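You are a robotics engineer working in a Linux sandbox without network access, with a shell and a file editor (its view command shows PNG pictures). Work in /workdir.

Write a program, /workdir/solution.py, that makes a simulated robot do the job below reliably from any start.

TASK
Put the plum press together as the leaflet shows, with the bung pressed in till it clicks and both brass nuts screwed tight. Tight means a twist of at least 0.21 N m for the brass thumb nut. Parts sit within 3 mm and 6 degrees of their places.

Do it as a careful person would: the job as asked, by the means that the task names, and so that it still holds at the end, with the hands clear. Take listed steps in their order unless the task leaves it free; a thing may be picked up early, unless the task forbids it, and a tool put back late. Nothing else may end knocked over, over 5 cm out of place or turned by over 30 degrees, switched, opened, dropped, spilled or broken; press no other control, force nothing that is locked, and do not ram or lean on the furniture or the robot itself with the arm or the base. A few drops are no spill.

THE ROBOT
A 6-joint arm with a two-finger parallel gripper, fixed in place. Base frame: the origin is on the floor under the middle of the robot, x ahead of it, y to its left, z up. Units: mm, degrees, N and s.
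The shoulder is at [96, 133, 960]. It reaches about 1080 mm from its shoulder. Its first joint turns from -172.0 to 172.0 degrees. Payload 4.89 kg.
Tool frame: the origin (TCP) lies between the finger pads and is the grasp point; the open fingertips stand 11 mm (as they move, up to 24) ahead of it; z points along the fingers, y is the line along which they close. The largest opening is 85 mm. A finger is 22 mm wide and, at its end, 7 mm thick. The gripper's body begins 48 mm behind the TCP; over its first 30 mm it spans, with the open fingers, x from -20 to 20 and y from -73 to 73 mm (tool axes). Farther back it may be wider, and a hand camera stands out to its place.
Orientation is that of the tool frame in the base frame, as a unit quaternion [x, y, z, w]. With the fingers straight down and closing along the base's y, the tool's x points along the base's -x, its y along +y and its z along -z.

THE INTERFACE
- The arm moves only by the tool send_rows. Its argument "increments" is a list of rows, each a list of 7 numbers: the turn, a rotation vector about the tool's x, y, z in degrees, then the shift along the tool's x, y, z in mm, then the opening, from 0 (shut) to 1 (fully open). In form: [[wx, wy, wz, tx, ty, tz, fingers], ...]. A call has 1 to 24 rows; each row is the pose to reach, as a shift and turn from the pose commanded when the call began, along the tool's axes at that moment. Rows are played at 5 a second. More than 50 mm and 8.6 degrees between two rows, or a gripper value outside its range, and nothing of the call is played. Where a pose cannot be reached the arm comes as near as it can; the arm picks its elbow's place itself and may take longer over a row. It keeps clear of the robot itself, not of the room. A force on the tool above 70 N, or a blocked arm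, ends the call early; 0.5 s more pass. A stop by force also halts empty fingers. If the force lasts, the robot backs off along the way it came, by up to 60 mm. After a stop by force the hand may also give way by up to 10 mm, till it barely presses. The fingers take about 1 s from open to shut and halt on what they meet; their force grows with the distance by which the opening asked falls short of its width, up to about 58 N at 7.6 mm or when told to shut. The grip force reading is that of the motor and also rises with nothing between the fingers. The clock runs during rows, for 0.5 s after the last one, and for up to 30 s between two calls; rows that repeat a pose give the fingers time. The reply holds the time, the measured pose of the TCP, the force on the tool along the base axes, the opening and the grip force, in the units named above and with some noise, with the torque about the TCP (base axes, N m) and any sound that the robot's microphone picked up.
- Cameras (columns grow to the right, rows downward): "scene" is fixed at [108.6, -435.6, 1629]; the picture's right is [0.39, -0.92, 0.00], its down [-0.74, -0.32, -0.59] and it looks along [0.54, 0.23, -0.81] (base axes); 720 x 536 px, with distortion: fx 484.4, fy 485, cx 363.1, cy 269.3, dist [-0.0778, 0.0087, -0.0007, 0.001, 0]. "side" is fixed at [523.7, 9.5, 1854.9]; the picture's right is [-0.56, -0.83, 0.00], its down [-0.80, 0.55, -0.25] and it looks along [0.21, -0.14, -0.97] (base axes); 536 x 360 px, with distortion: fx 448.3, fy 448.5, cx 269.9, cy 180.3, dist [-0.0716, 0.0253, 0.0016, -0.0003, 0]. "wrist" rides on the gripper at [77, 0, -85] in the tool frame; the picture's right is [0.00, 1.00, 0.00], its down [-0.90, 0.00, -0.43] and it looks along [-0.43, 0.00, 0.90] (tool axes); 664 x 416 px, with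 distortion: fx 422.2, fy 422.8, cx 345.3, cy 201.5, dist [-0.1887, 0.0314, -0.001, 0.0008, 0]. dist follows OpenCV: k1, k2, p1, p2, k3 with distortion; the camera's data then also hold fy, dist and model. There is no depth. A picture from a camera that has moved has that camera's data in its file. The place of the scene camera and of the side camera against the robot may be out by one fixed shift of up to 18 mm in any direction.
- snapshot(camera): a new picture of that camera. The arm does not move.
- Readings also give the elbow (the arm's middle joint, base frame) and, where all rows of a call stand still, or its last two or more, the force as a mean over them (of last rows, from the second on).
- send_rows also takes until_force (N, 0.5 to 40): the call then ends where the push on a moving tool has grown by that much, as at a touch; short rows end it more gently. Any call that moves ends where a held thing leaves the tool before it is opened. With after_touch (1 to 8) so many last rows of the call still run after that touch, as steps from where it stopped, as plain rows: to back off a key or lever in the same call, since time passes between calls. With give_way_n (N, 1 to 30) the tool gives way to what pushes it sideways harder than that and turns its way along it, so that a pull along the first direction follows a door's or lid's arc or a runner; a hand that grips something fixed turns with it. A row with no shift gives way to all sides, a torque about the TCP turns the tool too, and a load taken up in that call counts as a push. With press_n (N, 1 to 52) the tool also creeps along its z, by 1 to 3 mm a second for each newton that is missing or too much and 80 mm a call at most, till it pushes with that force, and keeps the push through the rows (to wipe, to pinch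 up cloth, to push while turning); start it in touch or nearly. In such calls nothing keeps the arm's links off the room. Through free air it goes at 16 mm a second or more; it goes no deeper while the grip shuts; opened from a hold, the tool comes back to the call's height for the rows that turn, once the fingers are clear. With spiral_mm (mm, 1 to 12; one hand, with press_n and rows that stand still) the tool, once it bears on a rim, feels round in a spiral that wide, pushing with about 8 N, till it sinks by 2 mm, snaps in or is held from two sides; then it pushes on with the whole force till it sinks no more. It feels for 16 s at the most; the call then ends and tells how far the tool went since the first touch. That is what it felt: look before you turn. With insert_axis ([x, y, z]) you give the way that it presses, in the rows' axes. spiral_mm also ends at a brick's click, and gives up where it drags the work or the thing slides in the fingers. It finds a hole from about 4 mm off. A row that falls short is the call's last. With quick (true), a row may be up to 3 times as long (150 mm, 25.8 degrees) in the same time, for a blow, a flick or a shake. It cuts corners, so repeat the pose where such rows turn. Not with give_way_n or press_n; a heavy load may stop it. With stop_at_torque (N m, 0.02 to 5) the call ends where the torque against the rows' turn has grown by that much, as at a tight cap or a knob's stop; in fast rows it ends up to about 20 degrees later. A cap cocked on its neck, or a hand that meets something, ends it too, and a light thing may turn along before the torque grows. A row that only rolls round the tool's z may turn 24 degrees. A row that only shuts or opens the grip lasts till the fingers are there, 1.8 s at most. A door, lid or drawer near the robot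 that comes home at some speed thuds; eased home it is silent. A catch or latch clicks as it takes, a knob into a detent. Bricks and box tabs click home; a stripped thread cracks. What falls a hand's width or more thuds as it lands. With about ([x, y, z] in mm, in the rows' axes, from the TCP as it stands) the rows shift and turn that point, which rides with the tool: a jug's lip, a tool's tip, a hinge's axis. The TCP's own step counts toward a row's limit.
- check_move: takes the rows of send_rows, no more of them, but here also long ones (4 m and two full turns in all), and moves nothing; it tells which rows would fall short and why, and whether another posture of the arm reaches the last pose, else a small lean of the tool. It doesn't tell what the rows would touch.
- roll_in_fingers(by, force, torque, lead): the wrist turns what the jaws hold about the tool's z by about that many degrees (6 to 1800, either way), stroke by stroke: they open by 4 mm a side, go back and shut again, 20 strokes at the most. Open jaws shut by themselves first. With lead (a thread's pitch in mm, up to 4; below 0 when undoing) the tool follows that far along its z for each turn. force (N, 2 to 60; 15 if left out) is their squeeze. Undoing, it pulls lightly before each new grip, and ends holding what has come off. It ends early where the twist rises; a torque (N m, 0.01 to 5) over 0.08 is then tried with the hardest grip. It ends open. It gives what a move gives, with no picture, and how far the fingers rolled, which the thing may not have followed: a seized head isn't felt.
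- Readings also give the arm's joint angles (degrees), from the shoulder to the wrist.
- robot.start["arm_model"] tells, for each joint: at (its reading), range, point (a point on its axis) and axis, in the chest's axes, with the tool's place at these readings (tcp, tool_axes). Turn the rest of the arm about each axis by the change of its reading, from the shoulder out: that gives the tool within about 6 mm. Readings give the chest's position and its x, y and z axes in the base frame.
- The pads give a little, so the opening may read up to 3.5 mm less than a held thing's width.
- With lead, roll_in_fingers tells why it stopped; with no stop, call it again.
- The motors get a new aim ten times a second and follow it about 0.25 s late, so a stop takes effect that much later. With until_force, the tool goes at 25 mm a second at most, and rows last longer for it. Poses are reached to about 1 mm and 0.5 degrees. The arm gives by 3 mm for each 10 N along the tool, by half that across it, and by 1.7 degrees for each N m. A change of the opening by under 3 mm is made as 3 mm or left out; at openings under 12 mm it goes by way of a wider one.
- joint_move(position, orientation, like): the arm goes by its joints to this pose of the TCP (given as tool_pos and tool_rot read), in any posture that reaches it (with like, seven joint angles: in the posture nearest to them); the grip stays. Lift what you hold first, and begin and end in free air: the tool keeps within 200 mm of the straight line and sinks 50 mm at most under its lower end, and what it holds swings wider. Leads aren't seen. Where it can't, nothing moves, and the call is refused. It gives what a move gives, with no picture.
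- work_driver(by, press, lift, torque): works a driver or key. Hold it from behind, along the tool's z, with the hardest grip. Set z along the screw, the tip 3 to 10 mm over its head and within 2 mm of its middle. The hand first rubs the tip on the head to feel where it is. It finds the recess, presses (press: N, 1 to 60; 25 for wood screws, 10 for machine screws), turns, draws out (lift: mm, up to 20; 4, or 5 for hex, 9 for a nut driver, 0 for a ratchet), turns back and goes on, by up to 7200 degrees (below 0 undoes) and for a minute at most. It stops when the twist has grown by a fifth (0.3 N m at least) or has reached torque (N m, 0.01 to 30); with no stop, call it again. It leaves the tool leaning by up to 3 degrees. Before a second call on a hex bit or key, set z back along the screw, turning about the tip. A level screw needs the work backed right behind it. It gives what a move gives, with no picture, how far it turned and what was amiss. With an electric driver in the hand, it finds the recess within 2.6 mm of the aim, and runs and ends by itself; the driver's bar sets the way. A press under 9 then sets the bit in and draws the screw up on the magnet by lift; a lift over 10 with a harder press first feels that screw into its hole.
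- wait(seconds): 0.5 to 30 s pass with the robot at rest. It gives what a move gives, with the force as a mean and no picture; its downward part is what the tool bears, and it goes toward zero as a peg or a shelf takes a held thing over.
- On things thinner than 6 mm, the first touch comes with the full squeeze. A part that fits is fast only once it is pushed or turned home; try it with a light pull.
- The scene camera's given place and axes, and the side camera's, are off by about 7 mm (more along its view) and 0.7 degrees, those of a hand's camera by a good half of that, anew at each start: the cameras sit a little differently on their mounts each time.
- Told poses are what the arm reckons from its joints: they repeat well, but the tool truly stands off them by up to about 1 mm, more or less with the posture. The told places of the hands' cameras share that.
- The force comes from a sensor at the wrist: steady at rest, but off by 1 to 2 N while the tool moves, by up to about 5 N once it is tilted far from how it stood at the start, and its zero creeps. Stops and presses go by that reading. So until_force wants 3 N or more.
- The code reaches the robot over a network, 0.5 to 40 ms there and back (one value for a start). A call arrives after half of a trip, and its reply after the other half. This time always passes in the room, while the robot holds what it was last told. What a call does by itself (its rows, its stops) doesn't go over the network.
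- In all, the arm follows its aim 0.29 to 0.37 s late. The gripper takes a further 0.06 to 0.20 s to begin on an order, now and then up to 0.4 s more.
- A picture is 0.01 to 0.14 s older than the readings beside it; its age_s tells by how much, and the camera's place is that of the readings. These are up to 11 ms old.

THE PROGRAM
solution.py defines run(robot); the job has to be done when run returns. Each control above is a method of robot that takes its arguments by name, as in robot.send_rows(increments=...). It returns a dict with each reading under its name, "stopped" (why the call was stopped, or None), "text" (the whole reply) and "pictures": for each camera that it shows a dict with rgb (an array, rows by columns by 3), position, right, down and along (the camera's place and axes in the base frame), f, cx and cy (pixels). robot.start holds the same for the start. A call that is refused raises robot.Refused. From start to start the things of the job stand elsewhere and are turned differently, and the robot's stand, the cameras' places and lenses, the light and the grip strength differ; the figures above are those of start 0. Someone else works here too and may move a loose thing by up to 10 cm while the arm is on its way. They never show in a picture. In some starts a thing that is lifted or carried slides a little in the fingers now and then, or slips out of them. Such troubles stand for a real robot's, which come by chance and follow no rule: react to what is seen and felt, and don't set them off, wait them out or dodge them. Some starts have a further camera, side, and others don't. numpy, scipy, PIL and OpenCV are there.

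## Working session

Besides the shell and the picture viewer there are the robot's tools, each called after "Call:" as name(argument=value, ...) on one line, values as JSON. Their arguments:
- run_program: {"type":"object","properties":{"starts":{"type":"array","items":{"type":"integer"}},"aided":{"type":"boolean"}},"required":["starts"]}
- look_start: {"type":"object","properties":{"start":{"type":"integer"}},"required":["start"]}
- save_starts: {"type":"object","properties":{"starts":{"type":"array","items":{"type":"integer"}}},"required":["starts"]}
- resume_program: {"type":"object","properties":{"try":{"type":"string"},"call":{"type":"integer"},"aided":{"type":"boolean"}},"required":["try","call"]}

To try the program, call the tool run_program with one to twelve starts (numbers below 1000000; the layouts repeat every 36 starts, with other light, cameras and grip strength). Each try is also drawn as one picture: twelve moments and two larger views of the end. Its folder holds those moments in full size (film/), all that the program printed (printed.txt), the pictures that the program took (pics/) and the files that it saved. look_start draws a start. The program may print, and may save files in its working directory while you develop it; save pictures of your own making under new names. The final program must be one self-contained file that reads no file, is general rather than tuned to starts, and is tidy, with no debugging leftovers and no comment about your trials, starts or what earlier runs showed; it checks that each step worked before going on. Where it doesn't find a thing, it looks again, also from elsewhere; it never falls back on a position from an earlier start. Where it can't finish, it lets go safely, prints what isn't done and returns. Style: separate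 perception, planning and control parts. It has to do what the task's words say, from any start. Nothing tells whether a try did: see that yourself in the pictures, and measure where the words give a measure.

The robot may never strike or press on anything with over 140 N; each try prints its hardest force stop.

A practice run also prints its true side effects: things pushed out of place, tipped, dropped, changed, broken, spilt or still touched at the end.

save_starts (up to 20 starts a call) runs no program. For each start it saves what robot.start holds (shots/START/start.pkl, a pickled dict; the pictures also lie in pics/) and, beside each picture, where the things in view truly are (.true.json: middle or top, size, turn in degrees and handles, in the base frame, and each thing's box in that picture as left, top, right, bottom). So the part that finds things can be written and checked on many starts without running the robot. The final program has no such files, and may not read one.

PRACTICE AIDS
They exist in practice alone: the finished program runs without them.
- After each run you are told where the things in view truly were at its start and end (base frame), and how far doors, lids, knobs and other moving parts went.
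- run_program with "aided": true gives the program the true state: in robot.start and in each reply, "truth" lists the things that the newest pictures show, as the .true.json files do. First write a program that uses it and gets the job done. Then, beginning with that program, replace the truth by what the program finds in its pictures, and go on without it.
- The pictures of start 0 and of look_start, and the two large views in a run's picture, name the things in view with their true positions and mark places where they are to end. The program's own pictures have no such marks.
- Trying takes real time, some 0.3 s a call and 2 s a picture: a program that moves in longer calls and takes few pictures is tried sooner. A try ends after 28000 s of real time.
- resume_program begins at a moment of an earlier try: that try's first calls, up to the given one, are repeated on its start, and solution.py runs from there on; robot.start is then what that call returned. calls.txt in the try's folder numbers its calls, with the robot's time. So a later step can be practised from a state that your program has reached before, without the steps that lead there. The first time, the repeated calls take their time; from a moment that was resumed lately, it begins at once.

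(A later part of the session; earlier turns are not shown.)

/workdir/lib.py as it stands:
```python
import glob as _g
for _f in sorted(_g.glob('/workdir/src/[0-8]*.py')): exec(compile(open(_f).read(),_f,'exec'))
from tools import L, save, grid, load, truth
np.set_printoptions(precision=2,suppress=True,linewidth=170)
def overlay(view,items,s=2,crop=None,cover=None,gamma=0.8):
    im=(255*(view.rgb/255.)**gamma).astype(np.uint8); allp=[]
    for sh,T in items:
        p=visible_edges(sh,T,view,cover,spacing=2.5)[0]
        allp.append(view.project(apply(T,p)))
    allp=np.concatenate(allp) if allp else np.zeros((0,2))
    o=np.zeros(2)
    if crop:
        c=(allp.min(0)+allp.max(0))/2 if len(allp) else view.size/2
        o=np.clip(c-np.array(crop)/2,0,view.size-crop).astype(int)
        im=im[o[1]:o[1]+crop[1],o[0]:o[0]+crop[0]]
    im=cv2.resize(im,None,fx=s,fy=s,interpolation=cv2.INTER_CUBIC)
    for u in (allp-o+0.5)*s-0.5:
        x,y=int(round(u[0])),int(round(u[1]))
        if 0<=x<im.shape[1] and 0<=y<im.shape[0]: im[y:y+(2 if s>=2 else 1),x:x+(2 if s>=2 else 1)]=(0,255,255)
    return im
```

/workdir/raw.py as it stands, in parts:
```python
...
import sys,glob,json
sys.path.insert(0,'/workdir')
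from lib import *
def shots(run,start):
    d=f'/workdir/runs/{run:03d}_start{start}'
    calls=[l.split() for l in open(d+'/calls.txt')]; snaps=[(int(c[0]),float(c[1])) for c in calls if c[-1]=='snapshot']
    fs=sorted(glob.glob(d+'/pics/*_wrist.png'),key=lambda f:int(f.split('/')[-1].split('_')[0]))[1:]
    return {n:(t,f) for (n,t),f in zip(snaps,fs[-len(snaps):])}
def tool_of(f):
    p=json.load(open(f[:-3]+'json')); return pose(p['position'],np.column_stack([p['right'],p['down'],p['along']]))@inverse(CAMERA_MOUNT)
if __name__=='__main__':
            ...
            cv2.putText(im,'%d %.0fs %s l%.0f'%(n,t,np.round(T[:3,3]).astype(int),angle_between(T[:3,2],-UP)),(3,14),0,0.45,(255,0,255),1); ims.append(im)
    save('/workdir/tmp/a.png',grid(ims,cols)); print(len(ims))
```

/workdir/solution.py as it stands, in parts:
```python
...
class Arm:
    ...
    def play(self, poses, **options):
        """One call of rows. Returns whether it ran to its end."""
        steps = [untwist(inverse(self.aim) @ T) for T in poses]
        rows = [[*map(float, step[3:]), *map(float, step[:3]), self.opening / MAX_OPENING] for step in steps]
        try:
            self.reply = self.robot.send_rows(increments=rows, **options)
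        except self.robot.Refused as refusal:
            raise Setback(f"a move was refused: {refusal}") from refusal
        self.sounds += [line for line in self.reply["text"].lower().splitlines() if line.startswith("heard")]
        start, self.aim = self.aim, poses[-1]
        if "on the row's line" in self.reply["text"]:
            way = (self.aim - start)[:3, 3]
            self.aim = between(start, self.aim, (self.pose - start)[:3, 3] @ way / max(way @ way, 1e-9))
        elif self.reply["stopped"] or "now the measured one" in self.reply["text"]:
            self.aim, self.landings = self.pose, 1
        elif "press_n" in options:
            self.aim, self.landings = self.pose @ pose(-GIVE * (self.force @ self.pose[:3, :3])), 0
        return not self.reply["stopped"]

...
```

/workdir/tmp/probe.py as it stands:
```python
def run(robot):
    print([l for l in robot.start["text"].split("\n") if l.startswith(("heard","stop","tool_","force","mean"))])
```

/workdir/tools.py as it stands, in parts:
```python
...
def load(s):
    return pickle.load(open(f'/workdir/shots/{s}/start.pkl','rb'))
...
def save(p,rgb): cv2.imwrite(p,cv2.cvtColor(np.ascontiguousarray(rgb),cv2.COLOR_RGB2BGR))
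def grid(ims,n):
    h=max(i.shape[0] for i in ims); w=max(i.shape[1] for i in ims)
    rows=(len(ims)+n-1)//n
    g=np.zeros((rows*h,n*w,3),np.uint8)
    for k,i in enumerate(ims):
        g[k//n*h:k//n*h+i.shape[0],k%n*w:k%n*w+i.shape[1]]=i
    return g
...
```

Call:
run_program(starts=[693388,105066,595476,166595,914674,658673,963931,599805,703514,365677])

```text
start 693388: the program ran to its end; ended at 1029 s after 538 calls; force stops 0; side effects: none; picture: runs/046_start693388/film.png
truly, at the start (base frame, mm): plum press pan middle [738.0, -138.0, 823.0], turned -133.0 degrees; press stave middle [845.0, 88.0, 786.0], turned -137.0 degrees; press stave middle [805.0, 51.0, 786.0], turned -137.0 degrees; press stave middle [879.0, 51.0, 786.0], turned -137.0 degrees; press stave middle [838.0, 14.0, 786.0], turned -137.0 degrees; press stave middle [913.0, 15.0, 786.0], turned -137.0 degrees; press stave middle [872.0, -23.0, 786.0], turned -137.0 degrees; press stave middle [947.0, -22.0, 786.0], turned -137.0 degrees; press stave middle [906.0, -60.0, 786.0], turned -137.0 degrees; press stave middle [981.0, -59.0, 786.0], turned -137.0 degrees; press stave middle [940.0, -96.0, 786.0], turned -137.0 degrees; press hoop middle [1063.0, 97.0, 764.0], turned -12.0 degrees; press piston middle [973.0, 202.0, 797.0], turned -45.0 degrees; press yoke middle [580.0, -396.0, 812.0], turned -135.0 degrees; press handle middle [605.0, -293.0, 764.0], turned -137.0 degrees; brass thumb nut middle [573.0, -231.0, 764.0], turned 90.0 degrees
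truly, at the end (base frame, mm): plum press pan middle [739.0, -138.0, 823.0], turned -133.0 degrees; press stave middle [798.0, -156.0, 800.0], turned 84.0 degrees; press stave middle [771.0, -107.0, 800.0], turned 156.0 degrees; press stave middle [786.0, -182.0, 800.0], turned -133.0 degrees; press stave middle [793.0, -126.0, 800.0], turned 119.0 degrees; press stave middle [732.0, -193.0, 800.0], turned 156.0 degrees; press stave middle [743.0, -104.0, 800.0], turned -168.0 degrees; press stave middle [705.0, -145.0, 800.0], turned 84.0 degrees; press stave middle [761.0, -196.0, 800.0], turned -169.0 degrees; press stave middle [711.0, -173.0, 800.0], turned 120.0 degrees; press stave middle [717.0, -119.0, 800.0], turned -132.0 degrees; press hoop middle [752.0, -150.0, 837.0], turned 46.0 degrees; press piston middle [752.0, -150.0, 799.0], turned -118.0 degrees; press yoke middle [752.0, -150.0, 903.0], turned -133.0 degrees; press handle middle [753.0, -150.0, 947.0], turned -132.0 degrees; brass thumb nut middle [813.0, -84.0, 899.0], turned 82.0 degrees
Setback: the hoop is not where it was.

start 105066: the program ran to its end; ended at 1013 s after 534 calls; force stops 0; side effects: none; picture: runs/046_start105066/film.png
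truly, at the start (base frame, mm): plum press pan middle [724.0, -358.0, 823.0], turned 136.0 degrees; press stave middle [771.0, -76.0, 786.0], turned -134.0 degrees; press stave middle [732.0, -115.0, 786.0], turned -134.0 degrees; press stave middle [807.0, -110.0, 786.0], turned -134.0 degrees; press stave middle [768.0, -150.0, 786.0], turned -134.0 degrees; press stave middle [843.0, -145.0, 786.0], turned -134.0 degrees; press stave middle [804.0, -185.0, 786.0], turned -134.0 degrees; press stave middle [878.0, -180.0, 786.0], turned -134.0 degrees; press stave middle [840.0, -220.0, 786.0], turned -134.0 degrees; press stave middle [914.0, -215.0, 786.0], turned -134.0 degrees; press stave middle [876.0, -254.0, 786.0], turned -134.0 degrees; press hoop middle [980.0, -146.0, 764.0], turned 141.0 degrees; press piston middle [855.0, 28.0, 797.0], turned 179.0 degrees; press yoke middle [544.0, -612.0, 812.0], turned -164.0 degrees; press handle middle [505.0, -539.0, 764.0], turned 26.0 degrees; brass thumb nut middle [520.0, -258.0, 748.0], turned 168.0 degrees
truly, at the end (base frame, mm): plum press pan middle [724.0, -358.0, 823.0], turned 136.0 degrees; press stave middle [689.0, -330.0, 800.0], turned -152.0 degrees; press stave middle [718.0, -325.0, 800.0], turned 172.0 degrees; press stave middle [757.0, -363.0, 800.0], turned 100.0 degrees; press stave middle [744.0, -337.0, 800.0], turned 136.0 degrees; press stave middle [669.0, -350.0, 800.0], turned 64.0 degrees; press stave middle [753.0, -392.0, 800.0], turned 64.0 degrees; press stave middle [704.0, -417.0, 800.0], turned 172.0 degrees; press stave middle [732.0, -412.0, 800.0], turned -152.0 degrees; press stave middle [678.0, -405.0, 800.0], turned 136.0 degrees; press stave middle [664.0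, -378.0, 800.0], turned 100.0 degrees; press hoop middle [711.0, -371.0, 837.0], turned 174.0 degrees; press piston middle [711.0, -371.0, 799.0], turned 165.0 degrees; press yoke middle [711.0, -371.0, 903.0], turned 136.0 degrees; press handle middle [712.0, -371.0, 947.0], turned -45.0 degrees; brass thumb nut middle [775.0, -434.0, 899.0], turned 136.0 degrees

start 595476: the program ran to its end; ended at 1054 s after 558 calls; force stops 0; side effects: none; picture: runs/046_start595476/film.png
truly, at the start (base frame, mm): plum press pan middle [694.0, -183.0, 823.0], turned -130.0 degrees; press stave middle [812.0, 33.0, 786.0], turned -130.0 degrees; press stave middle [776.0, -9.0, 786.0], turned -130.0 degrees; press stave middle [850.0, 1.0, 786.0], turned -130.0 degrees; press stave middle [814.0, -42.0, 786.0], turned -130.0 degrees; press stave middle [888.0, -32.0, 786.0], turned -130.0 degrees; press stave middle [853.0, -74.0, 786.0], turned -130.0 degrees; press stave middle [926.0, -64.0, 786.0], turned -130.0 degrees; press stave middle [891.0, -106.0, 786.0], turned -130.0 degrees; press stave middle [965.0, -96.0, 786.0], turned -130.0 degrees; press stave middle [929.0, -138.0, 786.0], turned -130.0 degrees; press hoop middle [1055.0, 18.0, 763.0], turned -148.0 degrees; press piston middle [922.0, 134.0, 797.0], turned -47.0 degrees; press yoke middle [544.0, -431.0, 812.0], turned -135.0 degrees; press handle middle [528.0, -375.0, 764.0], turned 44.0 degrees; brass thumb nut middle [457.0, -279.0, 764.0], turned 130.0 degrees
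truly, at the end (base frame, mm): plum press pan middle [694.0, -183.0, 823.0], turned -130.0 degrees; press stave middle [747.0, -169.0, 800.0], turned 121.0 degrees; press stave middle [725.0, -151.0, 800.0], turned 158.0 degrees; press stave middle [754.0, -198.0, 800.0], turned 85.0 degrees; press stave middle [696.0, -149.0, 800.0], turned -166.0 degrees; press stave middle [719.0, -240.0, 800.0], turned -167.0 degrees; press stave middle [743.0, -224.0, 800.0], turned -131.0 degrees; press stave middle [690.0, -238.0, 800.0], turned 158.0 degrees; press stave middle [671.0, -164.0, 800.0], turned -131.0 degrees; press stave middle [668.0, -219.0, 800.0], turned 122.0 degrees; press stave middle [661.0, -191.0, 800.0], turned -95.0 degrees; press hoop middle [707.0, -195.0, 837.0], turned 171.0 degrees; press piston middle [708.0, -195.0, 799.0], turned -72.0 degrees; press yoke middle [707.0, -195.0, 903.0], turned -130.0 degrees; press handle middle [707.0, -195.0, 947.0], turned -130.0 degrees; brass thumb nut middle [650.0, -263.0, 899.0], turned 95.0 degrees
Setback: the arm was stopped: stopped in row 5: the held thing left the tool; the commanded pose is now the measured one.

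start 166595: the program ran to its end; ended at 976 s after 528 calls; force stops 0; side effects: none; picture: runs/046_start166595/film.png
truly, at the start (base frame, mm): plum press pan middle [639.0, -280.0, 823.0], turned -8.0 degrees; press stave middle [719.0, 12.0, 786.0], turned -135.0 degrees; press stave middle [680.0, -27.0, 786.0], turned -135.0 degrees; press stave middle [754.0, -24.0, 786.0], turned -135.0 degrees; press stave middle [715.0, -62.0, 786.0], turned -135.0 degrees; press stave middle [790.0, -59.0, 786.0], turned -135.0 degrees; press stave middle [751.0, -98.0, 786.0], turned -135.0 degrees; press stave middle [825.0, -94.0, 786.0], turned -135.0 degrees; press stave middle [786.0, -133.0, 786.0], turned -135.0 degrees; press stave middle [860.0, -130.0, 786.0], turned -135.0 degrees; press stave middle [822.0, -169.0, 786.0], turned -135.0 degrees; press hoop middle [939.0, -54.0, 764.0], turned 74.0 degrees; press piston middle [846.0, 80.0, 797.0], turned -75.0 degrees; press yoke middle [439.0, -467.0, 812.0], turned -135.0 degrees; press handle middle [485.0, -487.0, 748.0], turned -133.0 degrees; brass thumb nut middle [489.0, -158.0, 748.0], turned 55.0 degrees
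truly, at the end (base frame, mm): plum press pan middle [639.0, -280.0, 823.0], turned -8.0 degrees; press stave middle [688.0, -254.0, 800.0], turned 100.0 degrees; press stave middle [648.0, -216.0, 800.0], turned 172.0 degrees; press stave middle [619.0, -221.0, 800.0], turned -152.0 degrees; press stave middle [674.0, -229.0, 800.0], turned 136.0 degrees; press stave middle [599.0, -241.0, 800.0], turned 64.0 degrees; press stave middle [684.0, -283.0, 800.0], turned 64.0 degrees; press stave middle [635.0, -309.0, 800.0], turned 172.0 degrees; press stave middle [663.0, -303.0, 800.0], turned -152.0 degrees; press stave middle [609.0, -296.0, 800.0], turned 136.0 degrees; press stave middle [595.0, -270.0, 800.0], turned 100.0 degrees; press hoop middle [641.0, -262.0, 837.0], turned 48.0 degrees; press piston middle [641.0, -262.0, 799.0], turned -113.0 degrees; press yoke middle [642.0, -262.0, 903.0], turned 172.0 degrees; press handle middle [642.0, -262.0, 947.0], turned 172.0 degrees; brass thumb nut middle [731.0, -274.0, 899.0], turned 57.0 degrees

start 914674: the program ran to its end; ended at 933 s after 507 calls; force stops 0; side effects: none; picture: runs/046_start914674/film.png
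truly, at the start (base frame, mm): plum press pan middle [712.0, -387.0, 823.0], turned 41.0 degrees; press stave middle [810.0, -78.0, 786.0], turned -139.0 degrees; press stave middle [769.0, -114.0, 786.0], turned -139.0 degrees; press stave middle [843.0, -116.0, 786.0], turned -139.0 degrees; press stave middle [802.0, -152.0, 786.0], turned -139.0 degrees; press stave middle [876.0, -153.0, 786.0], turned -139.0 degrees; press stave middle [835.0, -190.0, 786.0], turned -139.0 degrees; press stave middle [909.0, -191.0, 786.0], turned -139.0 degrees; press stave middle [867.0, -227.0, 786.0], turned -139.0 degrees; press stave middle [942.0, -229.0, 786.0], turned -139.0 degrees; press stave middle [900.0, -265.0, 786.0], turned -139.0 degrees; press hoop middle [1058.0, -130.0, 761.0], turned 109.0 degrees; press piston middle [910.0, -71.0, 797.0], turned 114.0 degrees; press yoke middle [544.0, -573.0, 812.0], turned -135.0 degrees; press handle middle [491.0, -520.0, 764.0], turned -135.0 degrees; brass thumb nut middle [572.0, -269.0, 748.0], turned 158.0 degrees
truly, at the end (base frame, mm): plum press pan middle [712.0, -387.0, 823.0], turned 42.0 degrees; press stave middle [695.0, -326.0, 800.0], turned -175.0 degrees; press stave middle [724.0, -333.0, 800.0], turned 150.0 degrees; press stave middle [746.0, -383.0, 800.0], turned 78.0 degrees; press stave middle [743.0, -355.0, 800.0], turned 113.0 degrees; press stave middle [731.0, -409.0, 800.0], turned -139.0 degrees; press stave middle [669.0, -339.0, 800.0], turned -138.0 degrees; press stave middle [704.0, -420.0, 800.0], turned -175.0 degrees; press stave middle [677.0, -414.0, 800.0], turned 149.0 degrees; press stave middle [657.0, -392.0, 800.0], turned 114.0 degrees; press stave middle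 [654.0, -363.0, 800.0], turned 77.0 degrees; press hoop middle [700.0, -373.0, 837.0], turned 73.0 degrees; press piston middle [700.0, -374.0, 799.0], turned 88.0 degrees; press yoke middle [700.0, -373.0, 903.0], turned -138.0 degrees; press handle middle [700.0, -373.0, 947.0], turned 41.0 degrees; brass thumb nut middle [633.0, -433.0, 899.0], turned 137.0 degrees

start 658673: the program ran to its end; ended at 1385 s after 672 calls; force stops 0; side effects: none; picture: runs/046_start658673/film.png
truly, at the start (base frame, mm): plum press pan middle [757.0, -377.0, 823.0], turned 39.0 degrees; press stave middle [820.0, -99.0, 786.0], turned -135.0 degrees; press stave middle [781.0, -138.0, 786.0], turned -135.0 degrees; press stave middle [856.0, -134.0, 786.0], turned -135.0 degrees; press stave middle [817.0, -173.0, 786.0], turned -135.0 degrees; press stave middle [891.0, -169.0, 786.0], turned -135.0 degrees; press stave middle [852.0, -208.0, 786.0], turned -135.0 degrees; press stave middle [926.0, -205.0, 786.0], turned -135.0 degrees; press stave middle [888.0, -244.0, 786.0], turned -135.0 degrees; press stave middle [962.0, -240.0, 786.0], turned -135.0 degrees; press stave middle [923.0, -279.0, 786.0], turned -135.0 degrees; press hoop middle [1101.0, -135.0, 758.0], turned 139.0 degrees; press piston middle [878.0, -22.0, 797.0], turned 73.0 degrees; press yoke middle [563.0, -554.0, 812.0], turned -129.0 degrees; press handle middle [533.0, -491.0, 764.0], turned -119.0 degrees; brass thumb nut middle [476.0, -465.0, 764.0], turned 140.0 degrees
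truly, at the end (base frame, mm): plum press pan middle [757.0, -377.0, 823.0], turned 39.0 degrees; press stave middle [790.0, -346.0, 800.0], turned 112.0 degrees; press stave middle [743.0, -316.0, 800.0], turned -176.0 degrees; press stave middle [792.0, -375.0, 800.0], turned 75.0 degrees; press stave middle [716.0, -326.0, 800.0], turned -141.0 degrees; press stave middle [771.0, -323.0, 800.0], turned 147.0 degrees; press stave middle [776.0, -399.0, 800.0], turned -140.0 degrees; press stave middle [748.0, -410.0, 800.0], turned -177.0 degrees; press stave middle [700.0, -351.0, 800.0], turned 75.0 degrees; press stave middle [702.0, -379.0, 800.0], turned 111.0 degrees; press stave middle [720.0, -402.0, 800.0], turned -33.0 degrees; press hoop middle [746.0, -362.0, 837.0], turned 96.0 degrees; press piston middle [746.0, -362.0, 799.0], turned 52.0 degrees; press yoke middle [746.0, -362.0, 903.0], turned -141.0 degrees; press handle middle [746.0, -362.0, 947.0], turned 39.0 degrees; brass thumb nut middle [816.0, -306.0, 899.0], turned 148.0 degrees
Setback: the stave has slid in the fingers, or the pan has moved.
Setback: the stave does not go down to its place.
Setback: the stave has slid in the fingers, or the pan has moved.
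Setback: the arm was stopped: stopped in row 12: the held thing left the tool; the commanded pose is now the measured one.
Setback: the nut is not where it was.

start 963931: the program ran to its end; ended at 1069 s after 588 calls; force stops 0; side effects: none; picture: runs/046_start963931/film.png
truly, at the start (base frame, mm): plum press pan middle [762.0, -272.0, 823.0], turned 134.0 degrees; press stave middle [785.0, 7.0, 786.0], turned -135.0 degrees; press stave middle [746.0, -32.0, 786.0], turned -135.0 degrees; press stave middle [820.0, -28.0, 786.0], turned -135.0 degrees; press stave middle [781.0, -67.0, 786.0], turned -135.0 degrees; press stave middle [856.0, -63.0, 786.0], turned -135.0 degrees; press stave middle [817.0, -102.0, 786.0], turned -135.0 degrees; press stave middle [891.0, -99.0, 786.0], turned -135.0 degrees; press stave middle [852.0, -138.0, 786.0], turned -135.0 degrees; press stave middle [926.0, -134.0, 786.0], turned -135.0 degrees; press stave middle [887.0, -173.0, 786.0], turned -135.0 degrees; press hoop middle [1015.0, -38.0, 764.0], turned -94.0 degrees; press piston middle [906.0, 109.0, 797.0], turned -105.0 degrees; press yoke middle [550.0, -454.0, 812.0], turned -123.0 degrees; press handle middle [523.0, -404.0, 764.0], turned -132.0 degrees; brass thumb nut middle [506.0, -292.0, 764.0], turned -150.0 degrees
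truly, at the end (base frame, mm): plum press pan middle [762.0, -272.0, 823.0], turned 134.0 degrees; press stave middle [782.0, -252.0, 800.0], turned 134.0 degrees; press stave middle [757.0, -238.0, 800.0], turned 171.0 degrees; press stave middle [795.0, -278.0, 800.0], turned 98.0 degrees; press stave middle [729.0, -242.0, 800.0], turned -154.0 degrees; press stave middle [790.0, -306.0, 800.0], turned 62.0 degrees; press stave middle [707.0, -262.0, 800.0], turned 62.0 degrees; press stave middle [702.0, -290.0, 800.0], turned 98.0 degrees; press stave middle [769.0, -327.0, 800.0], turned -154.0 degrees; press stave middle [715.0, -317.0, 800.0], turned 134.0 degrees; press stave middle [741.0, -330.0, 800.0], turned 170.0 degrees; press hoop middle [749.0, -284.0, 837.0], turned -110.0 degrees; press piston middle [749.0, -284.0, 799.0], turned -121.0 degrees; press yoke middle [749.0, -283.0, 903.0], turned -46.0 degrees; press handle middle [749.0, -284.0, 947.0], turned -46.0 degrees; brass thumb nut middle [686.0, -219.0, 899.0], turned 152.0 degrees
Setback: the arm was stopped: stopped in row 4: the held thing left the tool; the commanded pose is now the measured one.
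Setback: the arm was stopped: stopped in row 6: the held thing left the tool; the commanded pose is now the measured one.
Setback: the yoke has slid in the fingers, or the pan has moved.

start 599805: the program ran to its end; ended at 1076 s after 571 calls; force stops 0; side effects: none; picture: runs/046_start599805/film.png
truly, at the start (base frame, mm): plum press pan middle [718.0, -303.0, 823.0], turned -42.0 degrees; press stave middle [820.0, -99.0, 786.0], turned -135.0 degrees; press stave middle [781.0, -138.0, 786.0], turned -135.0 degrees; press stave middle [856.0, -134.0, 786.0], turned -135.0 degrees; press stave middle [817.0, -173.0, 786.0], turned -135.0 degrees; press stave middle [891.0, -170.0, 786.0], turned -135.0 degrees; press stave middle [852.0, -209.0, 786.0], turned -135.0 degrees; press stave middle [926.0, -205.0, 786.0], turned -135.0 degrees; press stave middle [887.0, -244.0, 786.0], turned -135.0 degrees; press stave middle [962.0, -240.0, 786.0], turned -135.0 degrees; press stave middle [923.0, -279.0, 786.0], turned -135.0 degrees; press hoop middle [1080.0, -129.0, 760.0], turned 34.0 degrees; press piston middle [913.0, -91.0, 797.0], turned 126.0 degrees; press yoke middle [544.0, -573.0, 812.0], turned -135.0 degrees; press handle middle [598.0, -596.0, 748.0], turned -138.0 degrees; brass thumb nut middle [466.0, -386.0, 751.0], turned 57.0 degrees
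truly, at the end (base frame, mm): plum press pan middle [718.0, -303.0, 823.0], turned -42.0 degrees; press stave middle [735.0, -244.0, 800.0], turned 174.0 degrees; press stave middle [762.0, -255.0, 800.0], turned 138.0 degrees; press stave middle [774.0, -309.0, 800.0], turned 66.0 degrees; press stave middle [777.0, -280.0, 800.0], turned 102.0 degrees; press stave middle [754.0, -330.0, 800.0], turned -150.0 degrees; press stave middle [707.0, -249.0, 800.0], turned -150.0 degrees; press stave middle [726.0, -336.0, 800.0], turned 174.0 degrees; press stave middle [688.0, -271.0, 800.0], turned 66.0 degrees; press stave middle [699.0, -325.0, 800.0], turned 138.0 degrees; press stave middle [685.0, -300.0, 800.0], turned -78.0 degrees; press hoop middle [731.0, -290.0, 837.0], turned -31.0 degrees; press piston middle [731.0, -291.0, 799.0], turned 135.0 degrees; press yoke middle [730.0, -291.0, 903.0], turned -42.0 degrees; press handle middle [731.0, -291.0, 947.0], turned -42.0 degrees; brass thumb nut middle [797.0, -350.0, 899.0], turned -22.0 degrees
Setback: the arm was stopped: stopped in row 4: the held thing left the tool; the commanded pose is now the measured one.

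start 703514: the program ran to its end; ended at 1049 s after 551 calls; force stops 1, the hardest at 74 N; side effects: none; picture: runs/046_start703514/film.png
truly, at the start (base frame, mm): plum press pan middle [717.0, -204.0, 823.0], turned -141.0 degrees; press stave middle [785.0, 78.0, 786.0], turned -135.0 degrees; press stave middle [746.0, 39.0, 786.0], turned -135.0 degrees; press stave middle [820.0, 43.0, 786.0], turned -135.0 degrees; press stave middle [781.0, 4.0, 786.0], turned -135.0 degrees; press stave middle [856.0, 7.0, 786.0], turned -135.0 degrees; press stave middle [817.0, -31.0, 786.0], turned -135.0 degrees; press stave middle [891.0, -28.0, 786.0], turned -135.0 degrees; press stave middle [852.0, -67.0, 786.0], turned -135.0 degrees; press stave middle [926.0, -63.0, 786.0], turned -135.0 degrees; press stave middle [887.0, -102.0, 786.0], turned -135.0 degrees; press hoop middle [1069.0, 39.0, 758.0], turned -143.0 degrees; press piston middle [880.0, 208.0, 797.0], turned -59.0 degrees; press yoke middle [509.0, -396.0, 812.0], turned -135.0 degrees; press handle middle [459.0, -358.0, 764.0], turned 49.0 degrees; brass thumb nut middle [411.0, -264.0, 764.0], turned -160.0 degrees
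truly, at the end (base frame, mm): plum press pan middle [717.0, -204.0, 823.0], turned -141.0 degrees; press stave middle [772.0, -201.0, 800.0], turned 111.0 degrees; press stave middle [754.0, -179.0, 800.0], turned 147.0 degrees; press stave middle [773.0, -230.0, 800.0], turned 75.0 degrees; press stave middle [726.0, -171.0, 800.0], turned -177.0 degrees; press stave middle [758.0, -254.0, 800.0], turned -141.0 degrees; press stave middle [699.0, -181.0, 800.0], turned -141.0 degrees; press stave middle [731.0, -264.0, 800.0], turned -177.0 degrees; press stave middle [683.0, -205.0, 800.0], turned 75.0 degrees; press stave middle [684.0, -234.0, 800.0], turned 111.0 degrees; press stave middle [702.0, -257.0, 800.0], turned 147.0 degrees; press hoop middle [728.0, -218.0, 837.0], turned 149.0 degrees; press piston middle [729.0, -218.0, 799.0], turned -95.0 degrees; press yoke middle [728.0, -217.0, 903.0], turned -141.0 degrees; press handle middle [729.0, -217.0, 947.0], turned -141.0 degrees; brass thumb nut middle [658.0, -274.0, 899.0], turned -153.0 degrees

start 365677: the program ran to its end; ended at 889 s after 478 calls; force stops 0; side effects: none; picture: runs/046_start365677/film.png
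truly, at the start (base frame, mm): plum press pan middle [687.0, -252.0, 823.0], turned -57.0 degrees; press stave middle [787.0, 9.0, 786.0], turned -135.0 degrees; press stave middle [748.0, -30.0, 786.0], turned -135.0 degrees; press stave middle [823.0, -26.0, 786.0], turned -135.0 degrees; press stave middle [784.0, -65.0, 786.0], turned -135.0 degrees; press stave middle [858.0, -61.0, 786.0], turned -135.0 degrees; press stave middle [819.0, -100.0, 786.0], turned -135.0 degrees; press stave middle [894.0, -96.0, 786.0], turned -135.0 degrees; press stave middle [855.0, -135.0, 786.0], turned -135.0 degrees; press stave middle [929.0, -131.0, 786.0], turned -135.0 degrees; press stave middle [890.0, -170.0, 786.0], turned -135.0 degrees; press hoop middle [1033.0, 16.0, 764.0], turned 78.0 degrees; press piston middle [912.0, 108.0, 797.0], turned 165.0 degrees; press yoke middle [504.0, -462.0, 812.0], turned -135.0 degrees; press handle middle [451.0, -409.0, 764.0], turned -135.0 degrees; brass thumb nut middle [489.0, -289.0, 764.0], turned -21.0 degrees
truly, at the end (base frame, mm): plum press pan middle [687.0, -252.0, 823.0], turned -56.0 degrees; press stave middle [741.0, -215.0, 800.0], turned 123.0 degrees; press stave middle [718.0, -198.0, 800.0], turned 159.0 degrees; press stave middle [748.0, -244.0, 800.0], turned 87.0 degrees; press stave middle [689.0, -196.0, 800.0], turned -165.0 degrees; press stave middle [665.0, -213.0, 800.0], turned -128.0 degrees; press stave middle [738.0, -271.0, 800.0], turned -129.0 degrees; press stave middle [685.0, -286.0, 800.0], turned 159.0 degrees; press stave middle [714.0, -287.0, 800.0], turned -165.0 degrees; press stave middle [662.0, -268.0, 800.0], turned 123.0 degrees; press stave middle [655.0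, -239.0, 800.0], turned 87.0 degrees; press hoop middle [702.0, -242.0, 837.0], turned 4.0 degrees; press piston middle [702.0, -242.0, 799.0], turned 139.0 degrees; press yoke middle [702.0, -242.0, 903.0], turned -56.0 degrees; press handle middle [702.0, -242.0, 947.0], turned -57.0 degrees; brass thumb nut middle [751.0, -317.0, 899.0], turned -69.0 degrees
```

```bash
cd /workdir; export OMP_NUM_THREADS=1 OPENBLAS_NUM_THREADS=1; cmp solution.py runs/046_start365677/solution.py && echo same file; grep -c "truth\|pickle\|open(" solution.py; python - <<'E'
import sys; sys.path.insert(0,'/workdir')
from raw import *
ends={693388:(752,-150),105066:(711,-371),595476:(707,-195),166595:(642,-262),914674:(700,-373),658673:(746,-362),963931:(749,-284),599805:(731,-291),703514:(728,-218),365677:(702,-242)}
ims=[]
for s,c in ends.items():
    sh=shots(46,s)
    for n in sorted(sh)[-3:]:
        f=sh[n][1]; p=json.load(open(f[:-3]+'json')); im=cv2.imread(f)[...,::-1]
        d=np.array([*c,840.])-p['position']; z=d@p['along']
        u,v=p['cx']+p['f']*(d@p['right'])/z,p['cy']+p['f']*(d@p['down'])/z; r=p['f']*150/z
        crop=cv2.getRectSubPix(np.ascontiguousarray(im),(int(2*r),int(2*r)),(float(u),float(v)))
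        crop=cv2.resize(crop,(260,260)); cv2.putText(crop,str(s),(3,14),0,0.5,(255,0,255),1); ims.append(crop)
save('/workdir/tmp/a.png',grid(ims,6))
E
awk '$1>=70 && $1<=135' runs/046_start703514/calls.txt | tr '\n' ';' | sed 's/ s / /g; s/ send_rows//g; s/ snapshot/S/g'
```

```text
same file
0
70 207.4;71 209.7;72 214.3;73 214.3S;74 215.4;75 217.5;76 217.6S;77 218.6;78 220.0;79 221.3;80 222.8;81 224.7;82 226.0;83 226.0S;84 229.4;85 229.4S;86 232.8;87 232.8S;88 240.7;89 244.4;90 244.5S;91 245.4;92 248.3;93 249.8;94 252.2;95 256.7;96 256.8S;97 257.9;98 259.6;99 259.6S;100 260.7;101 262.4;102 264.1;103 265.8;104 266.9;105 269.1;106 270.6;107 271.5;108 272.9;109 274.4;110 277.2;111 278.9;112 280.7;113 281.8;114 282.9;115 282.9S;116 285.2;117 289.0;118 289.1S;119 290.0;120 292.7;121 294.2;122 296.6;123 302.2;124 303.1;125 303.2S;126 304.3;127 305.8;128 305.8S;129 306.9;130 309.1;131 310.0;132 311.1;133 312.6;134 312.6S;135 318.4;
```

View /workdir/tmp/a.png

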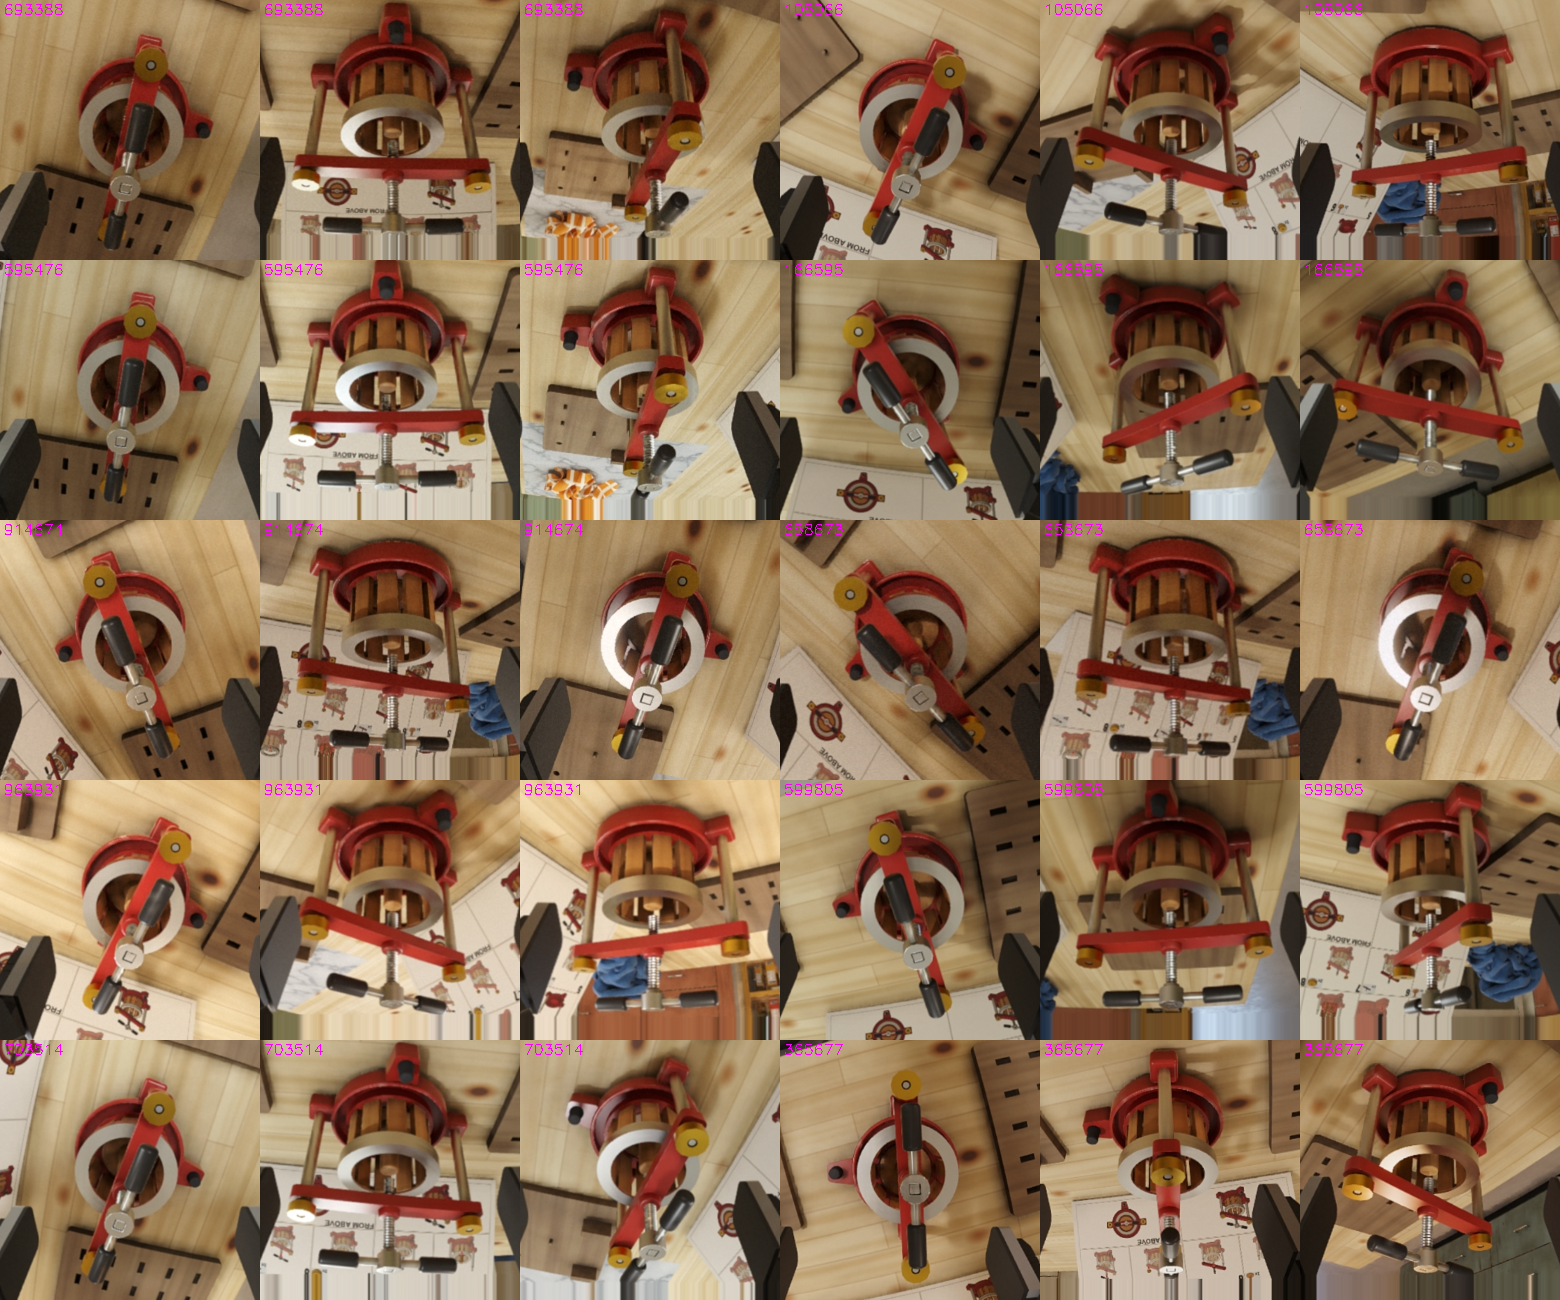

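```bash
cd /workdir; cp tmp/probe.py solution.py
```

```text
(no output)
```

Call:
resume_program(try="046_start703514", call=113)

```text
start 703514: the program ran to its end; ended at 282 s after 0 calls; force stops 1, the hardest at 74 N; side effects: press bung is still touched; picture: runs/047_start703514/film.png
truly, at the start (base frame, mm): plum press pan middle [717.0, -204.0, 823.0], turned -141.0 degrees; press stave middle [785.0, 78.0, 786.0], turned -135.0 degrees; press stave middle [746.0, 39.0, 786.0], turned -135.0 degrees; press stave middle [820.0, 43.0, 786.0], turned -135.0 degrees; press stave middle [781.0, 4.0, 786.0], turned -135.0 degrees; press stave middle [856.0, 7.0, 786.0], turned -135.0 degrees; press stave middle [817.0, -31.0, 786.0], turned -135.0 degrees; press stave middle [891.0, -28.0, 786.0], turned -135.0 degrees; press stave middle [852.0, -67.0, 786.0], turned -135.0 degrees; press stave middle [926.0, -63.0, 786.0], turned -135.0 degrees; press stave middle [887.0, -102.0, 786.0], turned -135.0 degrees; press hoop middle [1069.0, 39.0, 758.0], turned -143.0 degrees; press piston middle [880.0, 208.0, 797.0], turned -59.0 degrees; press yoke middle [509.0, -396.0, 812.0], turned -135.0 degrees; press handle middle [459.0, -358.0, 764.0], turned 49.0 degrees; brass thumb nut middle [411.0, -264.0, 764.0], turned -160.0 degrees
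truly, at the end (base frame, mm): plum press pan middle [717.0, -204.0, 823.0], turned -141.0 degrees; press stave middle [785.0, 78.0, 786.0], turned -135.0 degrees; press stave middle [746.0, 39.0, 786.0], turned -135.0 degrees; press stave middle [820.0, 43.0, 786.0], turned -135.0 degrees; press stave middle [781.0, 4.0, 786.0], turned -135.0 degrees; press stave middle [856.0, 7.0, 786.0], turned -135.0 degrees; press stave middle [817.0, -31.0, 786.0], turned -135.0 degrees; press stave middle [891.0, -28.0, 786.0], turned -135.0 degrees; press stave middle [852.0, -67.0, 786.0], turned -135.0 degrees; press stave middle [926.0, -63.0, 786.0], turned -135.0 degrees; press stave middle [887.0, -102.0, 786.0], turned -135.0 degrees; press hoop middle [1069.0, 39.0, 758.0], turned -143.0 degrees; press piston middle [880.0, 208.0, 797.0], turned -59.0 degrees; press yoke middle [509.0, -396.0, 812.0], turned -135.0 degrees; press handle middle [459.0, -358.0, 764.0], turned 49.0 degrees; brass thumb nut middle [411.0, -264.0, 764.0], turned -160.0 degrees
['tool_pos: [666.6, -141.1, 812.0]', 'tool_rot: [0.222, 0.975, 0.0, -0.002]', 'force: [-1.5, 0.2, 1.1]', 'mean force: [-4.64, 2.57, 31.3]', 'heard: snap', 'stops so far: 1, the hardest at 74 N', 'stopped in row 3: the force on the tool passed its limit at 74 N (the readings are from after the stop); the commanded pose is now the measured one']
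```

```bash
cd /workdir; cp runs/046_start365677/solution.py solution.py; cmp solution.py tmp/final_v4.py && echo restored; wc -l solution.py; tail -9 solution.py
```

```text
restored
2402 solution.py
def run(robot):
    surveyor = Surveyor(Pilot(Arm(robot), Scene()))
    builder = Builder(Porter(surveyor))
    try:
        surveyor.survey()
        builder.assemble()
    except (Setback, DeadEnd) as trouble:
        print(f"Stopped: {trouble}. Not done: {', '.join(kind.name for kind in builder.undone())}.")
    builder.withdraw()
```

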